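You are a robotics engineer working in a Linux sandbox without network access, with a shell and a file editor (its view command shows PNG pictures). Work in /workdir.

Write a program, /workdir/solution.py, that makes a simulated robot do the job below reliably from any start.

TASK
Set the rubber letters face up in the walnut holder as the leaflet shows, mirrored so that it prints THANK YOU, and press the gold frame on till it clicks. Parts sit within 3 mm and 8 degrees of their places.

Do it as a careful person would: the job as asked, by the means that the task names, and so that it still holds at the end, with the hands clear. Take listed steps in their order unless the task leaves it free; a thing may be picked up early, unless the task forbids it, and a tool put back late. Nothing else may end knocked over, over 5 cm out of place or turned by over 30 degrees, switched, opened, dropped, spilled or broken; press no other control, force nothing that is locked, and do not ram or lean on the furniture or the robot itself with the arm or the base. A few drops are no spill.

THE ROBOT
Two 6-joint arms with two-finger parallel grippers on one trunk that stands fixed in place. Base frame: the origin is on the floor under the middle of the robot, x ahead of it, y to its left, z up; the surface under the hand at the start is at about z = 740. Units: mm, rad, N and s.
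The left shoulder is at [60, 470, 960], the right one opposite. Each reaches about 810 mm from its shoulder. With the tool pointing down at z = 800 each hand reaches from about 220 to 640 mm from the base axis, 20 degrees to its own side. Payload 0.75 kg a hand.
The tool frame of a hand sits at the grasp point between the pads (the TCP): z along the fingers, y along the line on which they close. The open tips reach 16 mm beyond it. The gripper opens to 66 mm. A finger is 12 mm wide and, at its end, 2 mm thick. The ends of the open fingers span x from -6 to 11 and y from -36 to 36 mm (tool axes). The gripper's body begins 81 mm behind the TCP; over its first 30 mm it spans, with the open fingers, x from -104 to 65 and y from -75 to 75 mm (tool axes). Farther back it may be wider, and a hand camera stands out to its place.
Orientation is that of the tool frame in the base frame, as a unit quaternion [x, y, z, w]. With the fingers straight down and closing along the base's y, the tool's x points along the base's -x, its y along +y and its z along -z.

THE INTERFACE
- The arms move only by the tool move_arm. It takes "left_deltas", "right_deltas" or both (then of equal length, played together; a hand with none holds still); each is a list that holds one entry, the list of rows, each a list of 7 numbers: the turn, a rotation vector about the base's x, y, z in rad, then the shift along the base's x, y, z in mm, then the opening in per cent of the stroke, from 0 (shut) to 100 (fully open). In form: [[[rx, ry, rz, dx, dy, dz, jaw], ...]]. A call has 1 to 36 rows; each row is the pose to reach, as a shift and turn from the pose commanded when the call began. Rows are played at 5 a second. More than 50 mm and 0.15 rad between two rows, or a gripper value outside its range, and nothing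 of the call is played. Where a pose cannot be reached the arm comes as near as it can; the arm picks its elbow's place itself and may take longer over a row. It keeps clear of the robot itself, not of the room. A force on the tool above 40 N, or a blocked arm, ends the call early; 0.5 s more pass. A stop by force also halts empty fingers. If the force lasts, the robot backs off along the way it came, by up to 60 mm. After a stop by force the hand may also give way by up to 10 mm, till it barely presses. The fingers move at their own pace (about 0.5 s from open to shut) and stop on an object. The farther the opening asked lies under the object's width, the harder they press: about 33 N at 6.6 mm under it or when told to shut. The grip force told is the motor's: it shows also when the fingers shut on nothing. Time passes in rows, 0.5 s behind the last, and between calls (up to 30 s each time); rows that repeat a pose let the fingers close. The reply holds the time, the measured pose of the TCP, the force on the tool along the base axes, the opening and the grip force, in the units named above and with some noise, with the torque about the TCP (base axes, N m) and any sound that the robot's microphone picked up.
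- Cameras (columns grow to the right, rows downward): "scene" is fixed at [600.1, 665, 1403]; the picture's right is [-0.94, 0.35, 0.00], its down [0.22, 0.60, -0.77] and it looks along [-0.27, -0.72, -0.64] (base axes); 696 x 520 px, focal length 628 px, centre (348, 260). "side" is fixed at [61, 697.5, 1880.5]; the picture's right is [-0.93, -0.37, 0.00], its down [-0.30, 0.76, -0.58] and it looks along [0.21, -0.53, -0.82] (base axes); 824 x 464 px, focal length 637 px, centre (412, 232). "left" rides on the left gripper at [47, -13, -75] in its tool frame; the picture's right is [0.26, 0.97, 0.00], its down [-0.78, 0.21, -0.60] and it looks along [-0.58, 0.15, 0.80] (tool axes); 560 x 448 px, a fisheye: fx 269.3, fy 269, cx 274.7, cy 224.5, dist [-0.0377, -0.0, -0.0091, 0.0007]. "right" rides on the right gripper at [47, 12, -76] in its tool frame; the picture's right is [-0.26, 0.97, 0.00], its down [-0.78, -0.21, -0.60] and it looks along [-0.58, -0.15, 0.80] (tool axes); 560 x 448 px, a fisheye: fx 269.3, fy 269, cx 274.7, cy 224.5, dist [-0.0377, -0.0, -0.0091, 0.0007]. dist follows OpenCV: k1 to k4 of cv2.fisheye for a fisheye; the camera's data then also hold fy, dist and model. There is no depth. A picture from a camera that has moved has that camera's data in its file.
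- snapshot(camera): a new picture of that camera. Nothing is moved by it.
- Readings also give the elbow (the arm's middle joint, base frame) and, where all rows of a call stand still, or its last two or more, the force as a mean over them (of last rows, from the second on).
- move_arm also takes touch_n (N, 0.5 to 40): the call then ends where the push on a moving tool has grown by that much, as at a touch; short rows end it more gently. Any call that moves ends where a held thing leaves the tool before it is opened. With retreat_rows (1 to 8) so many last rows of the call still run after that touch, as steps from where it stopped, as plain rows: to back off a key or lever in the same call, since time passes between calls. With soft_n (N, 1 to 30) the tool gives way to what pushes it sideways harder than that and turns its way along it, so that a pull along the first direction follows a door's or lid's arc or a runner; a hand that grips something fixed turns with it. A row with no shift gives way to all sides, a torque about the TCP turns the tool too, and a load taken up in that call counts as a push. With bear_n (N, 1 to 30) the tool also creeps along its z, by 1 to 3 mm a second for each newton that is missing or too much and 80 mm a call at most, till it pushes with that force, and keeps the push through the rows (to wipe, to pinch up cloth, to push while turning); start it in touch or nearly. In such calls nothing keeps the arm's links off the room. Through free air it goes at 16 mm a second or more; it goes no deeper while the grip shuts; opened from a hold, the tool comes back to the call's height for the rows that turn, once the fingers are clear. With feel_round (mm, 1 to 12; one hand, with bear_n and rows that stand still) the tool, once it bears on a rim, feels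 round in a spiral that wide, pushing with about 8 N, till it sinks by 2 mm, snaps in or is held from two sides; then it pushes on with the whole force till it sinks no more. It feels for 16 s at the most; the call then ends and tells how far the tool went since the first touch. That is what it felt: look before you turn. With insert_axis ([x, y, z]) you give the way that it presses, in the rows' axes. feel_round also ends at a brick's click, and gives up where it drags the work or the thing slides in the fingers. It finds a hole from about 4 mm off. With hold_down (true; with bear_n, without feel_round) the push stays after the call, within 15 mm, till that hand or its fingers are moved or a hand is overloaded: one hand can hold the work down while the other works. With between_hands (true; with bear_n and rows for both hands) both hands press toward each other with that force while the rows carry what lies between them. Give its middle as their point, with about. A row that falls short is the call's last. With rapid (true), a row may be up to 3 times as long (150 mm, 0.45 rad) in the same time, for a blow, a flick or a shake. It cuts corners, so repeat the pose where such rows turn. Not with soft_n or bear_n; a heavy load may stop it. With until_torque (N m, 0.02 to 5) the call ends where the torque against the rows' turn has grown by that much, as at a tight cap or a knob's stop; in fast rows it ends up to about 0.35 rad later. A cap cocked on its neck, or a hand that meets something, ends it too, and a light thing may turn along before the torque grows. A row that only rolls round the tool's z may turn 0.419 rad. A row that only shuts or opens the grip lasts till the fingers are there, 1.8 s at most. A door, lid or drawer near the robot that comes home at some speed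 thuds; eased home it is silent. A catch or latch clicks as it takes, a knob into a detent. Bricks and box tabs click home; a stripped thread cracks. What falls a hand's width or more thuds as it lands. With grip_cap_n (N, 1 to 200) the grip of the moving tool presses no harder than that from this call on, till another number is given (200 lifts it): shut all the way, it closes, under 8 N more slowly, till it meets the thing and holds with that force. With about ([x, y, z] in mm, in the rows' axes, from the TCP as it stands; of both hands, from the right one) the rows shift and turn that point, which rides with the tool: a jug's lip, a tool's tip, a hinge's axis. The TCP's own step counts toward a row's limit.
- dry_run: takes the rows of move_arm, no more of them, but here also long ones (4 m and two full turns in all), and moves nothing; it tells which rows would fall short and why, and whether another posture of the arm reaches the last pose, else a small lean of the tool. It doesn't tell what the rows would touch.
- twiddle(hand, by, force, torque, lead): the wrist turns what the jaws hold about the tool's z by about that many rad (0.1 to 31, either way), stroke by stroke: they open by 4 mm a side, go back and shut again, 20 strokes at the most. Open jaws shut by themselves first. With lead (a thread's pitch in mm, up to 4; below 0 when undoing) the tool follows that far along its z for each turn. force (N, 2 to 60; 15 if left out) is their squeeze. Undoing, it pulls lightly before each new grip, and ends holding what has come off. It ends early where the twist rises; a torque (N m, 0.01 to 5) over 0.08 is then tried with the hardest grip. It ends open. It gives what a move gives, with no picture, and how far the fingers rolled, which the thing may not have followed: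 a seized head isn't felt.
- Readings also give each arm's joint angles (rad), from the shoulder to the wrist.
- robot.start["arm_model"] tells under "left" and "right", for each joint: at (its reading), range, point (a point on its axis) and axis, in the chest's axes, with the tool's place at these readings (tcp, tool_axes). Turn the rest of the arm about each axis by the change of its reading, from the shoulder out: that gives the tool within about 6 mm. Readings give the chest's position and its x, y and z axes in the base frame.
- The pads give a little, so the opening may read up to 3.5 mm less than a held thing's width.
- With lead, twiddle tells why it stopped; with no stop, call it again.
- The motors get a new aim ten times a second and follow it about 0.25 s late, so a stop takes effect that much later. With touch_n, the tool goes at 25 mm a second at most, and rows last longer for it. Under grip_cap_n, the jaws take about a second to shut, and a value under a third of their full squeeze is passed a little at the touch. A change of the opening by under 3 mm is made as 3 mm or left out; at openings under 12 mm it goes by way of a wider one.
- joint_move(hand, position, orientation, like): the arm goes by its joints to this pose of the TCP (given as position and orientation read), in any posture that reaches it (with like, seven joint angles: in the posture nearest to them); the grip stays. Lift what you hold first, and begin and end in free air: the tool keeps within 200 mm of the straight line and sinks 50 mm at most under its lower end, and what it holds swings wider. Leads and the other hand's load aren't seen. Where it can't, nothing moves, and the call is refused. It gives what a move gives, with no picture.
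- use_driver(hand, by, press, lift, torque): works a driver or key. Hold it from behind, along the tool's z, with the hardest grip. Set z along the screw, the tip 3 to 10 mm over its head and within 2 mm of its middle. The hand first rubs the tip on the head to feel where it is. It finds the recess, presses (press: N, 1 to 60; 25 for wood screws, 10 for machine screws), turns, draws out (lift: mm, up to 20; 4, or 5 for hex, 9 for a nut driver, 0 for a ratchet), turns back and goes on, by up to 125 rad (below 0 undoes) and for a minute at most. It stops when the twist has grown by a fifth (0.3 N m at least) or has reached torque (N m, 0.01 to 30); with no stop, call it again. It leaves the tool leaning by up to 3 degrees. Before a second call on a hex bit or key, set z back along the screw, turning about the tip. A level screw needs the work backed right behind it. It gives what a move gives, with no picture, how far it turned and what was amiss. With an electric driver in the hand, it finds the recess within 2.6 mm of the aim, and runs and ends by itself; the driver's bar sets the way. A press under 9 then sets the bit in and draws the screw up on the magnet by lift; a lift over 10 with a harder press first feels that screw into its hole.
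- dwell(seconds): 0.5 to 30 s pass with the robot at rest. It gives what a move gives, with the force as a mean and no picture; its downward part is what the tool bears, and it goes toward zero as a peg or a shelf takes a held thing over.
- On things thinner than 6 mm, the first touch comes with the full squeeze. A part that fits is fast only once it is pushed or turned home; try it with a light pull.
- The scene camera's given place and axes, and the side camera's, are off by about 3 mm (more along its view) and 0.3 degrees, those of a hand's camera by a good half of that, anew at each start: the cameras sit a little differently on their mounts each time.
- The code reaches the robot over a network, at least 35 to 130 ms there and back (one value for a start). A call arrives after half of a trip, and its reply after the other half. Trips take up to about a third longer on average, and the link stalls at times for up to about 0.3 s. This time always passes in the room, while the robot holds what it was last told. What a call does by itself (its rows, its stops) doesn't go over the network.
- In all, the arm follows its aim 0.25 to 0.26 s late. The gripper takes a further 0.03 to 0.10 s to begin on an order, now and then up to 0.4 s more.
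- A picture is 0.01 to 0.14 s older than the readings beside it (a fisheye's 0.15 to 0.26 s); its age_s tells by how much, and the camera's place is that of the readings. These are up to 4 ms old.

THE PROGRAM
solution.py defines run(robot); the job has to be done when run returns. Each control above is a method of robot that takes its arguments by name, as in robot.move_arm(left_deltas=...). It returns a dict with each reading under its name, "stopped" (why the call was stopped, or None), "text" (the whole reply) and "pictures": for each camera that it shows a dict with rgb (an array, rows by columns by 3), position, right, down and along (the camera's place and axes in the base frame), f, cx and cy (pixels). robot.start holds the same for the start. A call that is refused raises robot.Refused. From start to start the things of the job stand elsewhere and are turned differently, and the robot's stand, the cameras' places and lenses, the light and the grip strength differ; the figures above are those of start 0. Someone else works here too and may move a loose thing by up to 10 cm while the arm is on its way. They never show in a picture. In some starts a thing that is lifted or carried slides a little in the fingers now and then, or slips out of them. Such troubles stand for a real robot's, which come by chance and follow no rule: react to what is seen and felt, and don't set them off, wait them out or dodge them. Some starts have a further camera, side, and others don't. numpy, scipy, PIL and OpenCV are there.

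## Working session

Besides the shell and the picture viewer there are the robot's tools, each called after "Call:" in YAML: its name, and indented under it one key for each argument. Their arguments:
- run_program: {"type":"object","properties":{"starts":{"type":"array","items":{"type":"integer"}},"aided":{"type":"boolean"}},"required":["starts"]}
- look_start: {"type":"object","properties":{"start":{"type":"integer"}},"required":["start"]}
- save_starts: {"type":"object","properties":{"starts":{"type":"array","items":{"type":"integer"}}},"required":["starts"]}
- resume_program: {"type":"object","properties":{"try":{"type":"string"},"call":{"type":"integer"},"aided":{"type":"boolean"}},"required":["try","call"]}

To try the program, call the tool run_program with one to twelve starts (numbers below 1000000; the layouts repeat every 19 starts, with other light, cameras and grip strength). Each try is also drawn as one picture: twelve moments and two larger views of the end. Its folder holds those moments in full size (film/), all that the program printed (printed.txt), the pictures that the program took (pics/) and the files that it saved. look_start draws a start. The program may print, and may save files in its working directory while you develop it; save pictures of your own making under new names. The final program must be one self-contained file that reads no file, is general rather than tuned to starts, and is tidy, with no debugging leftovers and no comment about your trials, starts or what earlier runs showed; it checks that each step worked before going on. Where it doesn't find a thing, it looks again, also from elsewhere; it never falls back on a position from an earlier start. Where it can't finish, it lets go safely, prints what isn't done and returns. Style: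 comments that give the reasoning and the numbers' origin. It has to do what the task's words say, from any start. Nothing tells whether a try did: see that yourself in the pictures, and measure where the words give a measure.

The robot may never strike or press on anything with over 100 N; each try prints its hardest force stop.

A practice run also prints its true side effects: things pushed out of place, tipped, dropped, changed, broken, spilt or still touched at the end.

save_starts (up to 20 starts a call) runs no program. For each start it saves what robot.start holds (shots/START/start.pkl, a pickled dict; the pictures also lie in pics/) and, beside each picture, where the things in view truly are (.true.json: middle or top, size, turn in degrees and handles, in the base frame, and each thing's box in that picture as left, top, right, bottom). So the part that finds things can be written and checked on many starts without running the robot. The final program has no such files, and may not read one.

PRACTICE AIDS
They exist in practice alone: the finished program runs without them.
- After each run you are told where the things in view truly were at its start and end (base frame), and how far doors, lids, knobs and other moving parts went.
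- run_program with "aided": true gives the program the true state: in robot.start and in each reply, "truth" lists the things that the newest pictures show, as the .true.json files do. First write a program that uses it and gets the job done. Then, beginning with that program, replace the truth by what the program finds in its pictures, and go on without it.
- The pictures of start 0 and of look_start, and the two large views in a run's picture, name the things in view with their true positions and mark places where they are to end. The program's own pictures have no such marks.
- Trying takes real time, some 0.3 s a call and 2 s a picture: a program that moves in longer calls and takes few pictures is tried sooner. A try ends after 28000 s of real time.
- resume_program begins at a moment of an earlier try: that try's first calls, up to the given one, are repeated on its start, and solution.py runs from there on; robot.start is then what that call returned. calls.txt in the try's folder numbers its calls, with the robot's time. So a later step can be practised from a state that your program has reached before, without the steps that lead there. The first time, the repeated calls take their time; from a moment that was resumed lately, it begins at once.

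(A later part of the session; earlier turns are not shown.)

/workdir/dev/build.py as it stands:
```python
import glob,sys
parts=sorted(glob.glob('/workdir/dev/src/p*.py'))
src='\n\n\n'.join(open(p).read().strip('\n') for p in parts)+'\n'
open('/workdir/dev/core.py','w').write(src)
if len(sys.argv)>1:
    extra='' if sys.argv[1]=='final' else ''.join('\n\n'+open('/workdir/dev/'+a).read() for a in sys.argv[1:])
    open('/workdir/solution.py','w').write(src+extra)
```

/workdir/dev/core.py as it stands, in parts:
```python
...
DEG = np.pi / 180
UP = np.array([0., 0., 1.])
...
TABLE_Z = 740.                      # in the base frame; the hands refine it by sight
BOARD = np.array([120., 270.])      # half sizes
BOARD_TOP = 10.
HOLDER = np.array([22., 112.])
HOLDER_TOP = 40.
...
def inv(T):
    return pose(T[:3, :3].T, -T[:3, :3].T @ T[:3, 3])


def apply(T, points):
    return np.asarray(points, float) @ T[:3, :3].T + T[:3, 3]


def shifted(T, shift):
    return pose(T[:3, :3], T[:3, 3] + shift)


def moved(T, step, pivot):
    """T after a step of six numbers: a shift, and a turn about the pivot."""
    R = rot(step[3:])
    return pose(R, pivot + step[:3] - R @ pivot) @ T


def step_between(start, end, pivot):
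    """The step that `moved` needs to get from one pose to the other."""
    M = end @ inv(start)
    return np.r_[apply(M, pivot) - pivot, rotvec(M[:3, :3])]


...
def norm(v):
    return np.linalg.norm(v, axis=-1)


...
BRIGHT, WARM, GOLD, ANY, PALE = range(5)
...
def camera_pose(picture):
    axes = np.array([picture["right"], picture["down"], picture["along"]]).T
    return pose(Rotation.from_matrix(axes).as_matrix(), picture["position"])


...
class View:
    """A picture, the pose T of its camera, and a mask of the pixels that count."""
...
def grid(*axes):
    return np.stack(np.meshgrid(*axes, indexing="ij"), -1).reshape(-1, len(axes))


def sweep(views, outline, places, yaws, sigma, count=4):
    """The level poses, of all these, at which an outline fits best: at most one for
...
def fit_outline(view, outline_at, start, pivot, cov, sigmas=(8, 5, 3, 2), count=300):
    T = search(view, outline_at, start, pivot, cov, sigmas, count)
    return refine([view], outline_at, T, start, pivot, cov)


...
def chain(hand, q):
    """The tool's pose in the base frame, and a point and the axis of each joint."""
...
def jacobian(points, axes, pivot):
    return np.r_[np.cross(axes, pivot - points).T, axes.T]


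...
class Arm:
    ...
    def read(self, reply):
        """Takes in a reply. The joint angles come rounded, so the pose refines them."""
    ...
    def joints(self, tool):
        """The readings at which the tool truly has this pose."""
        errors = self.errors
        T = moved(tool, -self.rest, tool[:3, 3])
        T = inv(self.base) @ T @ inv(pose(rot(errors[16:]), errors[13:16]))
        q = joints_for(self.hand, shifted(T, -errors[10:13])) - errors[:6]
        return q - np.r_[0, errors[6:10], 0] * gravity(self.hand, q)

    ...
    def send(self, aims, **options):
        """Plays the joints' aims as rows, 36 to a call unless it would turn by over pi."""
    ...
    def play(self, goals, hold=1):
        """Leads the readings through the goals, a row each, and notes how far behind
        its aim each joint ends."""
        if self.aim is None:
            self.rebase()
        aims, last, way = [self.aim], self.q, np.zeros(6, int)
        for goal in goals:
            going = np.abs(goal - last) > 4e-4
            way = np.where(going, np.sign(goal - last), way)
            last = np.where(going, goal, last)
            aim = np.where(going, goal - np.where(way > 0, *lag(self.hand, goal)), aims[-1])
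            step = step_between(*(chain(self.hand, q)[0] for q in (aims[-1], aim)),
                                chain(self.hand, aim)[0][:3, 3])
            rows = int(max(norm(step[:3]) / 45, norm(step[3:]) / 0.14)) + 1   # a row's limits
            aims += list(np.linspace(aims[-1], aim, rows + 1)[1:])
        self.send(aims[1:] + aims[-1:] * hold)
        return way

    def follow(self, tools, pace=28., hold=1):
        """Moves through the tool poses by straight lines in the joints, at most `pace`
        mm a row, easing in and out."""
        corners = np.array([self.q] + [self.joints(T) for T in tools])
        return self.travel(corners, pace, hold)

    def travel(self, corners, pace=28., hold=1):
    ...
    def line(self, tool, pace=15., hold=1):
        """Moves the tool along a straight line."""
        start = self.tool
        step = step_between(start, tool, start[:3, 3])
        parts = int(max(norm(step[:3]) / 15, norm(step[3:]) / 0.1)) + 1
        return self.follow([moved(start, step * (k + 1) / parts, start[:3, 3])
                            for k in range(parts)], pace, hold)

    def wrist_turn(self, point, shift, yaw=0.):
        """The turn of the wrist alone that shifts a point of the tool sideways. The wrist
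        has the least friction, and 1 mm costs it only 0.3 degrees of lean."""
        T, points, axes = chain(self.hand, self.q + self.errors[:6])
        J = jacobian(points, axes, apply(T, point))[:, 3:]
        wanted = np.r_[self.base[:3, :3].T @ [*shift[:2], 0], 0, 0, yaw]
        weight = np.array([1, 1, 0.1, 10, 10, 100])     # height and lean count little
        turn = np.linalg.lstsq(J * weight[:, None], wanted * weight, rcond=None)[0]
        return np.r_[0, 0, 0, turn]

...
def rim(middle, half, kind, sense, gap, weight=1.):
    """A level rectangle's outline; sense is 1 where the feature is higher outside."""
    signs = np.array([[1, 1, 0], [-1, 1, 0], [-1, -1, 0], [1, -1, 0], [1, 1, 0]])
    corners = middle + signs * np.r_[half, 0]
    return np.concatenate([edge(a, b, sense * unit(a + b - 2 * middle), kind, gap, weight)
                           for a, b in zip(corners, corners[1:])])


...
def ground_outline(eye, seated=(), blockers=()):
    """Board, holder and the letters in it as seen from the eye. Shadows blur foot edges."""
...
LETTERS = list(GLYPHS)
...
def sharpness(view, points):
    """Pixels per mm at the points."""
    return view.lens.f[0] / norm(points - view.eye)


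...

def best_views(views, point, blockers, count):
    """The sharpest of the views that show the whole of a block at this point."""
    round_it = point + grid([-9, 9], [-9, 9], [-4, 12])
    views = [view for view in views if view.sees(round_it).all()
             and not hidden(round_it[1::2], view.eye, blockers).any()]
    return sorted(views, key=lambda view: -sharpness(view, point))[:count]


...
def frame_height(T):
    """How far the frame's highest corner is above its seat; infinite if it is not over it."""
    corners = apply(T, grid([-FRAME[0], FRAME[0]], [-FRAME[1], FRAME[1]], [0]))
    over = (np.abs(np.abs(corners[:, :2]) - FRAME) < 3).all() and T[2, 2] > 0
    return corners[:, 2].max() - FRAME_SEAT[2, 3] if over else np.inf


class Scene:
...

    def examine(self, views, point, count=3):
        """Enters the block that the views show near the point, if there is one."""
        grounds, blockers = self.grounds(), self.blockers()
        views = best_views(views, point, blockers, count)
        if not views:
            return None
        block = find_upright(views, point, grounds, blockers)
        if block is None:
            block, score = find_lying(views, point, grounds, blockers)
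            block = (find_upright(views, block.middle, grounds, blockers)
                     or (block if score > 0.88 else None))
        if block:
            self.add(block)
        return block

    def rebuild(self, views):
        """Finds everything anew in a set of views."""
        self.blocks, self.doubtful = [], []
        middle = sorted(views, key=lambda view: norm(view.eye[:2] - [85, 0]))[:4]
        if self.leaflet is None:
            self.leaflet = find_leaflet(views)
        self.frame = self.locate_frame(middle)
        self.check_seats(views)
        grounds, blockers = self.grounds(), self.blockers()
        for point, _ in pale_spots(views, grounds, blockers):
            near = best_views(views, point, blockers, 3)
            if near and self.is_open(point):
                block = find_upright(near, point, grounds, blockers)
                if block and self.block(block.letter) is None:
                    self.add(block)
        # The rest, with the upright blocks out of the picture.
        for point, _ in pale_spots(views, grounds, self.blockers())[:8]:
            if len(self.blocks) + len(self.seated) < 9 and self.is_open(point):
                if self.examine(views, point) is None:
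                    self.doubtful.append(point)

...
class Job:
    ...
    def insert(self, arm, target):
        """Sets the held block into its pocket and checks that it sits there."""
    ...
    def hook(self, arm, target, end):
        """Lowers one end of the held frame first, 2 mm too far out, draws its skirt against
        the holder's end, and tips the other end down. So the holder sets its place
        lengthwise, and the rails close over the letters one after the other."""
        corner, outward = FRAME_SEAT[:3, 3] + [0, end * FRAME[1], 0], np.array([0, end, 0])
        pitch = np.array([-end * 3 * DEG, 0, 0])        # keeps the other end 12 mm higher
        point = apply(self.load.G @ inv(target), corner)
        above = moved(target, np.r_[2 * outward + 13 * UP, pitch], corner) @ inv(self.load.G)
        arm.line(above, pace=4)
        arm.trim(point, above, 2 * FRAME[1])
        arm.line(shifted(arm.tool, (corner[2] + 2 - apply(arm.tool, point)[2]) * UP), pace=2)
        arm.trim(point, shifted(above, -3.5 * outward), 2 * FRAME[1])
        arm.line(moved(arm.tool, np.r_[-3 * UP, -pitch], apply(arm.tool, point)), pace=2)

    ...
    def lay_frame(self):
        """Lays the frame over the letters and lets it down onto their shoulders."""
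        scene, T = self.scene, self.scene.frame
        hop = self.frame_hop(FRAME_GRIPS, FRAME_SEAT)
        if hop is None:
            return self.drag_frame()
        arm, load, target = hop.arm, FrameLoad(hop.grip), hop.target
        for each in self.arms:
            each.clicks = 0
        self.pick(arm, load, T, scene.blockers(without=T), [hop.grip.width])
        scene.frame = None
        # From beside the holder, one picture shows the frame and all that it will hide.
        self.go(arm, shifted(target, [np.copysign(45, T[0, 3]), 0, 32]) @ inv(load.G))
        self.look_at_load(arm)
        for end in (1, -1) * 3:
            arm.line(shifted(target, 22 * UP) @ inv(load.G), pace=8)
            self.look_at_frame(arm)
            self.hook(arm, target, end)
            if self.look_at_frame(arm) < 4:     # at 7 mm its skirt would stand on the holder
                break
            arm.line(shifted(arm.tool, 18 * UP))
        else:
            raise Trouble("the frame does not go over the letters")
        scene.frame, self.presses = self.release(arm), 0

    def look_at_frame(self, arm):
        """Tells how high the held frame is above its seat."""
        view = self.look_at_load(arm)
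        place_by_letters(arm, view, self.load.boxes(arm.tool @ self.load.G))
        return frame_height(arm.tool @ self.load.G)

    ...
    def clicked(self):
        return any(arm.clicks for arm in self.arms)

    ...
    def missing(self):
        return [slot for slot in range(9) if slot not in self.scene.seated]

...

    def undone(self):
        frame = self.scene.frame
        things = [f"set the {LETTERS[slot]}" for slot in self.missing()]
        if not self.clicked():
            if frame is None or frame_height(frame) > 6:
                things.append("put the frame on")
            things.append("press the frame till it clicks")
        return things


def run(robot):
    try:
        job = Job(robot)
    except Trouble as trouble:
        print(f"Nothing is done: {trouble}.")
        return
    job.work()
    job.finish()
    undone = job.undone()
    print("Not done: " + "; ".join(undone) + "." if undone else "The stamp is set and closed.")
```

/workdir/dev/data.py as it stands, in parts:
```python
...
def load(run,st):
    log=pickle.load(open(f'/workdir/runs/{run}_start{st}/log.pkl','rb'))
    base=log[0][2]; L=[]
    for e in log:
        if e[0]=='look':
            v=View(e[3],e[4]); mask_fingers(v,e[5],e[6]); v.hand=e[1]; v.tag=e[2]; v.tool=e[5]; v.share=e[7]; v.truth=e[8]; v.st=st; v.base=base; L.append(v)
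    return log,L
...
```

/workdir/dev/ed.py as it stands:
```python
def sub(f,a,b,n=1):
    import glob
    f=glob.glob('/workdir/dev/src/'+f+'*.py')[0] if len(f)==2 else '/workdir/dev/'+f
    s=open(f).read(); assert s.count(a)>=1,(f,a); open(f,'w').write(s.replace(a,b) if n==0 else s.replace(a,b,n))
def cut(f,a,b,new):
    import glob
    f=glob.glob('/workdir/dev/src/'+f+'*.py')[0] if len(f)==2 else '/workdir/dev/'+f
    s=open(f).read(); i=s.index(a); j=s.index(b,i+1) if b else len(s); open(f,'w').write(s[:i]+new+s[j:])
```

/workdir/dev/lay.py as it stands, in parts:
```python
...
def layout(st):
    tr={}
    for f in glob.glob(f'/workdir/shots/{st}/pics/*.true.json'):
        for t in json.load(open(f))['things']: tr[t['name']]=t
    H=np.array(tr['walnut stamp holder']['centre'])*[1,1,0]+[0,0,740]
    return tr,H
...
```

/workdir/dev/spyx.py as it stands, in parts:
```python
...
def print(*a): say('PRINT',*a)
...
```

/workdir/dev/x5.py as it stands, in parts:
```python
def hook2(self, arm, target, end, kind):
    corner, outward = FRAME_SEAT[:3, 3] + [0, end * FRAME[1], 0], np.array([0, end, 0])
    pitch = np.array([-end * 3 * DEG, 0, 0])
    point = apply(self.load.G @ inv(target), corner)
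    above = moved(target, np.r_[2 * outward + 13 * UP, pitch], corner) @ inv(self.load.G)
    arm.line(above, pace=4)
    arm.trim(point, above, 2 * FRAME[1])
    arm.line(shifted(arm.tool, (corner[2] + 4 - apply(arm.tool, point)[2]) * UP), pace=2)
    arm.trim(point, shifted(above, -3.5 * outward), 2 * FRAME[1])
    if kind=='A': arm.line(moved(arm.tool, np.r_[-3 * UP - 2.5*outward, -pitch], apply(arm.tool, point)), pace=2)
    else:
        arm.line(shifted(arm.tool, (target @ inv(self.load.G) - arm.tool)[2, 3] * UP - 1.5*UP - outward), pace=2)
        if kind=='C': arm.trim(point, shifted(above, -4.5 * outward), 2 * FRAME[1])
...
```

Call:
save_starts:
  starts: [100,101,102,103,104,105,106,107,108,109,110,111,112,113,114,115,116,117,118,119]

```text
shots/100: start.pkl, pics/000_scene.true.json, pics/000_right.true.json, pics/000_left.true.json, pics/000_side.true.json
shots/101: start.pkl, pics/000_scene.true.json, pics/000_right.true.json, pics/000_left.true.json, pics/000_side.true.json
shots/102: start.pkl, pics/000_scene.true.json, pics/000_right.true.json, pics/000_left.true.json, pics/000_side.true.json
shots/103: start.pkl, pics/000_scene.true.json, pics/000_right.true.json, pics/000_left.true.json, pics/000_side.true.json
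shots/104: start.pkl, pics/000_scene.true.json, pics/000_right.true.json, pics/000_left.true.json, pics/000_side.true.json
shots/105: start.pkl, pics/000_scene.true.json, pics/000_right.true.json, pics/000_left.true.json, pics/000_side.true.json
shots/106: start.pkl, pics/000_scene.true.json, pics/000_right.true.json, pics/000_left.true.json, pics/000_side.true.json
shots/107: start.pkl, pics/000_scene.true.json, pics/000_right.true.json, pics/000_left.true.json, pics/000_side.true.json
shots/108: start.pkl, pics/000_scene.true.json, pics/000_right.true.json, pics/000_left.true.json, pics/000_side.true.json
shots/109: start.pkl, pics/000_scene.true.json, pics/000_right.true.json, pics/000_left.true.json, pics/000_side.true.json
shots/110: start.pkl, pics/000_scene.true.json, pics/000_right.true.json, pics/000_left.true.json, pics/000_side.true.json
shots/111: start.pkl, pics/000_scene.true.json, pics/000_right.true.json, pics/000_left.true.json, pics/000_side.true.json
shots/112: start.pkl, pics/000_scene.true.json, pics/000_right.true.json, pics/000_left.true.json, pics/000_side.true.json
shots/113: start.pkl, pics/000_scene.true.json, pics/000_right.true.json, pics/000_left.true.json, pics/000_side.true.json
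shots/114: start.pkl, pics/000_scene.true.json, pics/000_right.true.json, pics/000_left.true.json, pics/000_side.true.json
shots/115: start.pkl, pics/000_scene.true.json, pics/000_right.true.json, pics/000_left.true.json, pics/000_side.true.json
shots/116: start.pkl, pics/000_scene.true.json, pics/000_right.true.json, pics/000_left.true.json, pics/000_side.true.json
shots/117: start.pkl, pics/000_scene.true.json, pics/000_right.true.json, pics/000_left.true.json, pics/000_side.true.json
shots/118: start.pkl, pics/000_scene.true.json, pics/000_right.true.json, pics/000_left.true.json, pics/000_side.true.json
shots/119: start.pkl, pics/000_scene.true.json, pics/000_right.true.json, pics/000_left.true.json, pics/000_side.true.json
```

Call:
save_starts:
  starts: [120,121,122,123,124,125,126,127,128,129,130,131,132,133,134,135,136,137,138,139]

```text
shots/120: start.pkl, pics/000_scene.true.json, pics/000_right.true.json, pics/000_left.true.json, pics/000_side.true.json
shots/121: start.pkl, pics/000_scene.true.json, pics/000_right.true.json, pics/000_left.true.json, pics/000_side.true.json
shots/122: start.pkl, pics/000_scene.true.json, pics/000_right.true.json, pics/000_left.true.json, pics/000_side.true.json
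shots/123: start.pkl, pics/000_scene.true.json, pics/000_right.true.json, pics/000_left.true.json, pics/000_side.true.json
shots/124: start.pkl, pics/000_scene.true.json, pics/000_right.true.json, pics/000_left.true.json, pics/000_side.true.json
shots/125: start.pkl, pics/000_scene.true.json, pics/000_right.true.json, pics/000_left.true.json, pics/000_side.true.json
shots/126: start.pkl, pics/000_scene.true.json, pics/000_right.true.json, pics/000_left.true.json, pics/000_side.true.json
shots/127: start.pkl, pics/000_scene.true.json, pics/000_right.true.json, pics/000_left.true.json, pics/000_side.true.json
shots/128: start.pkl, pics/000_scene.true.json, pics/000_right.true.json, pics/000_left.true.json, pics/000_side.true.json
shots/129: start.pkl, pics/000_scene.true.json, pics/000_right.true.json, pics/000_left.true.json, pics/000_side.true.json
shots/130: start.pkl, pics/000_scene.true.json, pics/000_right.true.json, pics/000_left.true.json, pics/000_side.true.json
shots/131: start.pkl, pics/000_scene.true.json, pics/000_right.true.json, pics/000_left.true.json, pics/000_side.true.json
shots/132: start.pkl, pics/000_scene.true.json, pics/000_right.true.json, pics/000_left.true.json, pics/000_side.true.json
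shots/133: start.pkl, pics/000_scene.true.json, pics/000_right.true.json, pics/000_left.true.json, pics/000_side.true.json
shots/134: start.pkl, pics/000_scene.true.json, pics/000_right.true.json, pics/000_left.true.json, pics/000_side.true.json
shots/135: start.pkl, pics/000_scene.true.json, pics/000_right.true.json, pics/000_left.true.json, pics/000_side.true.json
shots/136: start.pkl, pics/000_scene.true.json, pics/000_right.true.json, pics/000_left.true.json, pics/000_side.true.json
shots/137: start.pkl, pics/000_scene.true.json, pics/000_right.true.json, pics/000_left.true.json, pics/000_side.true.json
shots/138: start.pkl, pics/000_scene.true.json, pics/000_right.true.json, pics/000_left.true.json, pics/000_side.true.json
shots/139: start.pkl, pics/000_scene.true.json, pics/000_right.true.json, pics/000_left.true.json, pics/000_side.true.json
```

```bash
cd /workdir/dev && cat > /tmp/e.py <<'E'
import sys; sys.path.insert(0,'/workdir/dev')
from ed import *
sub('pa','''        arm.line(shifted(arm.tool, (corner[2] + 2 - apply(arm.tool, point)[2]) * UP), pace=2)''','''        arm.line(shifted(arm.tool, (corner[2] + 4 - apply(arm.tool, point)[2]) * UP), pace=2)''')
sub('pa','''        arm.line(moved(arm.tool, np.r_[-3 * UP, -pitch], apply(arm.tool, point)), pace=2)''','''        # The wrist tips sooner than the arm follows, which would swing the frame out again.
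        step = np.r_[-3 * UP - 2.5 * outward, -pitch]
        arm.line(moved(arm.tool, step, apply(arm.tool, point)), pace=2)''')
sub('pa','if self.look_at_frame(arm) < 4:     # at','if self.look_at_frame(arm) < 4.5:   # at')
E
python3 /tmp/e.py; python3 build.py spy.py; cat lay.py; ls ../shots/100 ../shots/100/pics
```

```text
from data import *
import json
NAMES=dict(zip(LETTERS,['letter t block','letter h block','letter a block','letter n block','letter k block','maple leaf block','letter y block','letter o block','letter u block']))
def layout(st):
    tr={}
    for f in glob.glob(f'/workdir/shots/{st}/pics/*.true.json'):
        for t in json.load(open(f))['things']: tr[t['name']]=t
    H=np.array(tr['walnut stamp holder']['centre'])*[1,1,0]+[0,0,740]
    return tr,H
if __name__=='__main__':
    im=np.full((2*480,2*860,3),255,np.uint8)
    P=lambda x,y:(int(2*(430-y)),int(2*(240-x)))
    cv2.rectangle(im,P(120,270),P(-120,-270),(0,150,200),1); cv2.rectangle(im,P(22,112),P(-22,-112),(0,50,100),1);cv2.rectangle(im,P(110,115),P(60,-115),(0,200,200),1)
    for st in range(19):
        tr,H=layout(st); s=''
        for l,n in NAMES.items():
            if n not in tr: s+=f' MISSING {l}'; continue
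            t=tr[n]; c=t['centre']-H
            col=(0,0,0) if t['tilt']==0 else (0,0,255)
            cv2.circle(im,P(*c[:2]),14,col,1); cv2.putText(im,f'{st}{l[0]}',np.add(P(*c[:2]),[-12,4]),0,.4,col)
            if t['tilt']: s+=f" {l}{c.astype(int).tolist()}t{t['tilt']}"
        F=tr['gold retaining frame']; L=tr.get('leaflet')
        print(st,H[:2].astype(int),'F',(F['centre']-H)[:2].astype(int),int(F['yaw']+90),'L',L and ((L['centre']-H)[:2]-[96,0]).astype(int),L and int(L['yaw']+90),s)
    cv2.imwrite('/tmp/t.png',im)
../shots/100:
pics
start.pkl

../shots/100/pics:
000_left.json
000_left.png
000_left.true.json
000_right.json
000_right.png
000_right.true.json
000_scene.json
000_scene.png
000_scene.true.json
000_side.json
000_side.png
000_side.true.json
```

```bash
cd /workdir/dev && cat > u13.py <<'E'
from data import *
from lay import layout
import core,sys
def fb(picture):
    view = View(picture, camera_pose(picture))
    tops = np.r_[rim(HOLDER_TOP * UP, HOLDER, BRIGHT, 1, 14, 2.), rim(BOARD_TOP * UP, BOARD, WARM, -1, 24)]
    places = grid(np.arange(280, 580, 7.), np.arange(-240, 240, 7.), [TABLE_Z])
    fits = [fit_outline(view, lambda T, eye: ground_outline(apply(inv(T), eye)), T, T[:3, 3], np.diag([6, 6, 3, 0.006, 0.006, 0.03]) ** 2) for T in sweep([view], tops, places, np.arange(-24, 25, 3) * DEG, 3)]
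    return max(fits, key=lambda f: f.share * f.seen)
R={}
for st in range(int(sys.argv[1]),int(sys.argv[2])):
    S=pickle.load(open(f'/workdir/shots/{st}/start.pkl','rb')); H=layout(st)[1]
    for c in ('scene','side'):
        if c in S['pictures']:
            f=fb(S['pictures'][c]); R.setdefault(c,[]).append(np.r_[st,f.share,f.seen,norm(f.T[:2,3]-H[:2]),abs(np.arctan2(f.T[1,0],f.T[0,0]))/DEG])
for c,r in R.items():
    r=np.array(r); print(c,len(r),'share',np.percentile(r[:,1],[0,10,50]),'err',np.percentile(r[:,3],[50,90,100]),'yaw',np.percentile(r[:,4],[50,90,100]),r[(r[:,1]<.47)|(r[:,3]>12)].round(2).tolist())
E
(python3 u13.py 100 120 & python3 u13.py 120 140; wait)
```

```text
scene 20 share [0.63 0.67 0.77] err [4.67 9.1  9.97] yaw [0.12 0.31 0.38] []
side 20 share [0.35 0.57 0.73] err [3.96 6.3  7.45] yaw [0.06 0.16 0.24] [[108.0, 0.35, 181.38, 7.45, 0.0]]
scene 20 share [0.62 0.65 0.74] err [ 4.8   7.63 15.59] yaw [0.13 0.27 0.54] [[122.0, 0.62, 164.81, 15.59, 0.17]]
side 20 share [0.47 0.59 0.71] err [4.52 7.24 7.35] yaw [0.08 0.19 0.23] []
```

```bash
cd /workdir/dev && cat > /tmp/e.py <<'E'
import sys; sys.path.insert(0,'/workdir/dev')
from ed import *
sub('p4','''        """Leads the readings through the goals, a row each, and notes how far behind
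        its aim each joint ends."""''','''        """Leads the readings through the goals, a row each, and holds the last for so
        many rows. A joint that is not to move keeps its aim."""''')
sub('p4','''        self.send(aims[1:] + aims[-1:] * hold)
        return way
''','''        self.send(aims[1:] + aims[-1:] * hold)
''')
cut('p4','    def follow(self','    def wrist_turn','''    def travel(self, corners, pace=28.):
        """Moves by straight lines in the joints, at most `pace` mm a row, easing in and
        out. A turn counts by the way of the hand's farthest part, 230 mm off."""
        length = [0.]
        for a, b in zip(corners, corners[1:]):
            T, points, axes = chain(self.hand, (a + b) / 2)
            step = jacobian(points, axes, T[:3, 3]) @ (b - a)
            length.append(length[-1] + max(norm(step[:3]), 230 * norm(step[3:]), 1e-3))
        rows = int(1.25 * length[-1] / pace) + 1
        speed = np.minimum(np.minimum(np.arange(rows), np.arange(rows)[::-1]) + 1, 3)
        along = np.cumsum(speed) / speed.sum() * length[-1]
        self.play(np.array([np.interp(along, length, q) for q in corners.T]).T)

    def line(self, tool, pace=15.):
        """Moves the tool along a straight line."""
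        start = self.tool
        step = step_between(start, tool, start[:3, 3])
        parts = int(max(norm(step[:3]) / 15, norm(step[3:]) / 0.1)) + 1
        tools = [moved(start, step * (k + 1) / parts, start[:3, 3]) for k in range(parts)]
        self.travel(np.array([self.q] + [self.joints(T) for T in tools]), pace)

''')
cut('pa','    def undone(self):','def run(robot)','''    def undone(self):
        """What is left to do. The click vouches for a frame that the last look missed."""
        frame = self.scene.frame
        on = self.clicked() if frame is None else frame_height(frame) < 6
        return ([f"set the {LETTERS[slot]}" for slot in self.missing()]
                + ([] if on else ["put the frame on"])
                + ([] if self.clicked() else ["press the frame till it clicks"]))


''')
sub('p8','def examine(self, views, point, count=3):','def examine(self, views, point):')
sub('p8','views = best_views(views, point, blockers, count)','views = best_views(views, point, blockers)')
sub('p8','near = best_views(views, point, blockers, 3)','near = best_views(views, point, blockers)')
sub('p7','def best_views(views, point, blockers, count):\n    """The sharpest of','def best_views(views, point, blockers):\n    """The three sharpest of')
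sub('p7','-sharpness(view, point))[:count]','-sharpness(view, point))[:3]')
E
python3 /tmp/e.py; python3 build.py spy.py; awk 'length>100{print FILENAME":"FNR": "$0}' src/*.py; python3 -m pyflakes core.py 2>&1 | head; python3 - <<'E'
import re
s=open('/workdir/dev/core.py').read()
for n in set(re.findall(r'def (\w+)',s))|set(re.findall(r'^([A-Z_]+) =',s,re.M))|set(re.findall(r'self\.(\w+) =',s)):
    if len(re.findall(r'\b'+n+r'\b',s))<2: print('unused',n)
E
```

```text
src/p5_ground.py:146:                  for pitch, roll in ((0, 0), (-12, -15), (-12, 15), (12, -15), (12, 15), (-12, 0), (12, 0))]
src/p8_scene.py:81:         return sorted((block for block in self.blocks if rank(block)[2] not in self.seated), key=rank)
src/p9_plan.py:136:                 options = [(cost + (lean / 14) ** 2 + (angle(-UP, leaning @ grip.tool[:3, 2]) / 0.7) ** 2,
src/p9_plan.py:166:                 T, [grip for grip in BLOCK_GRIPS if 35 * DEG < grip.tilt < 50 * DEG])), default=np.inf)
src/pa_job.py:225:                           for along, rise, turn in grid([-3, 0, 3], [-9, -6, -3, 0, 3], [-1, 0, 1]))]
src/pa_job.py:280:         for goals in np.split(np.array([q + arm.wrist_turn(foot, miss + step) for step in spiral]), 6):
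src/pa_job.py:362:         raise Trouble("no grip fits a block" if scene.waiting() else "a block is nowhere to be seen")
src/pa_job.py:381:                 + (apply(grip.tool, PAD)[1] / 45) ** 2 + 0.2 * RNG.random(), arm, grip, target, True)
src/pa_job.py:387:         hop = self.frame_hop(DRAG_GRIPS, pose(p=[np.copysign(80, T[0, 3]), T[1, 3], BOARD_TOP]), 1.5)
python3.13: No module named pyflakes
```

```bash
cd /workdir/dev && awk 'length>100{print FILENAME":"FNR": "$0}' src/*.py; wc -l src/*.py; cat /tmp/e.py | head -20; cat ed.py; cat build.py
```

```text
src/p5_ground.py:146:                  for pitch, roll in ((0, 0), (-12, -15), (-12, 15), (12, -15), (12, 15), (-12, 0), (12, 0))]
src/p8_scene.py:81:         return sorted((block for block in self.blocks if rank(block)[2] not in self.seated), key=rank)
src/p9_plan.py:136:                 options = [(cost + (lean / 14) ** 2 + (angle(-UP, leaning @ grip.tool[:3, 2]) / 0.7) ** 2,
src/p9_plan.py:166:                 T, [grip for grip in BLOCK_GRIPS if 35 * DEG < grip.tilt < 50 * DEG])), default=np.inf)
src/pa_job.py:225:                           for along, rise, turn in grid([-3, 0, 3], [-9, -6, -3, 0, 3], [-1, 0, 1]))]
src/pa_job.py:280:         for goals in np.split(np.array([q + arm.wrist_turn(foot, miss + step) for step in spiral]), 6):
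src/pa_job.py:362:         raise Trouble("no grip fits a block" if scene.waiting() else "a block is nowhere to be seen")
src/pa_job.py:381:                 + (apply(grip.tool, PAD)[1] / 45) ** 2 + 0.2 * RNG.random(), arm, grip, target, True)
src/pa_job.py:387:         hop = self.frame_hop(DRAG_GRIPS, pose(p=[np.copysign(80, T[0, 3]), T[1, 3], BOARD_TOP]), 1.5)
   131 src/p1_geometry.py
   329 src/p2_fit.py
   136 src/p3_hand.py
   238 src/p4_arm.py
   164 src/p5_ground.py
   117 src/p6_blocks.py
   196 src/p7_find.py
   170 src/p8_scene.py
   190 src/p9_plan.py
   526 src/pa_job.py
  2197 total
import sys; sys.path.insert(0,'/workdir/dev')
from ed import *
sub('p4','''        """Leads the readings through the goals, a row each, and notes how far behind
        its aim each joint ends."""''','''        """Leads the readings through the goals, a row each, and holds the last for so
        many rows. A joint that is not to move keeps its aim."""''')
sub('p4','''        self.send(aims[1:] + aims[-1:] * hold)
        return way
''','''        self.send(aims[1:] + aims[-1:] * hold)
''')
cut('p4','    def follow(self','    def wrist_turn','''    def travel(self, corners, pace=28.):
        """Moves by straight lines in the joints, at most `pace` mm a row, easing in and
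        out. A turn counts by the way of the hand's farthest part, 230 mm off."""
        length = [0.]
        for a, b in zip(corners, corners[1:]):
            T, points, axes = chain(self.hand, (a + b) / 2)
            step = jacobian(points, axes, T[:3, 3]) @ (b - a)
            length.append(length[-1] + max(norm(step[:3]), 230 * norm(step[3:]), 1e-3))
        rows = int(1.25 * length[-1] / pace) + 1
        speed = np.minimum(np.minimum(np.arange(rows), np.arange(rows)[::-1]) + 1, 3)
        along = np.cumsum(speed) / speed.sum() * length[-1]
def sub(f,a,b,n=1):
    import glob
    f=glob.glob('/workdir/dev/src/'+f+'*.py')[0] if len(f)==2 else '/workdir/dev/'+f
    s=open(f).read(); assert s.count(a)>=1,(f,a); open(f,'w').write(s.replace(a,b) if n==0 else s.replace(a,b,n))
def cut(f,a,b,new):
    import glob
    f=glob.glob('/workdir/dev/src/'+f+'*.py')[0] if len(f)==2 else '/workdir/dev/'+f
    s=open(f).read(); i=s.index(a); j=s.index(b,i+1) if b else len(s); open(f,'w').write(s[:i]+new+s[j:])
import glob,sys
parts=sorted(glob.glob('/workdir/dev/src/p*.py'))
src='\n\n\n'.join(open(p).read().strip('\n') for p in parts)+'\n'
open('/workdir/dev/core.py','w').write(src)
if len(sys.argv)>1:
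    extra='' if sys.argv[1]=='final' else ''.join('\n\n'+open('/workdir/dev/'+a).read() for a in sys.argv[1:])
    open('/workdir/solution.py','w').write(src+extra)
```

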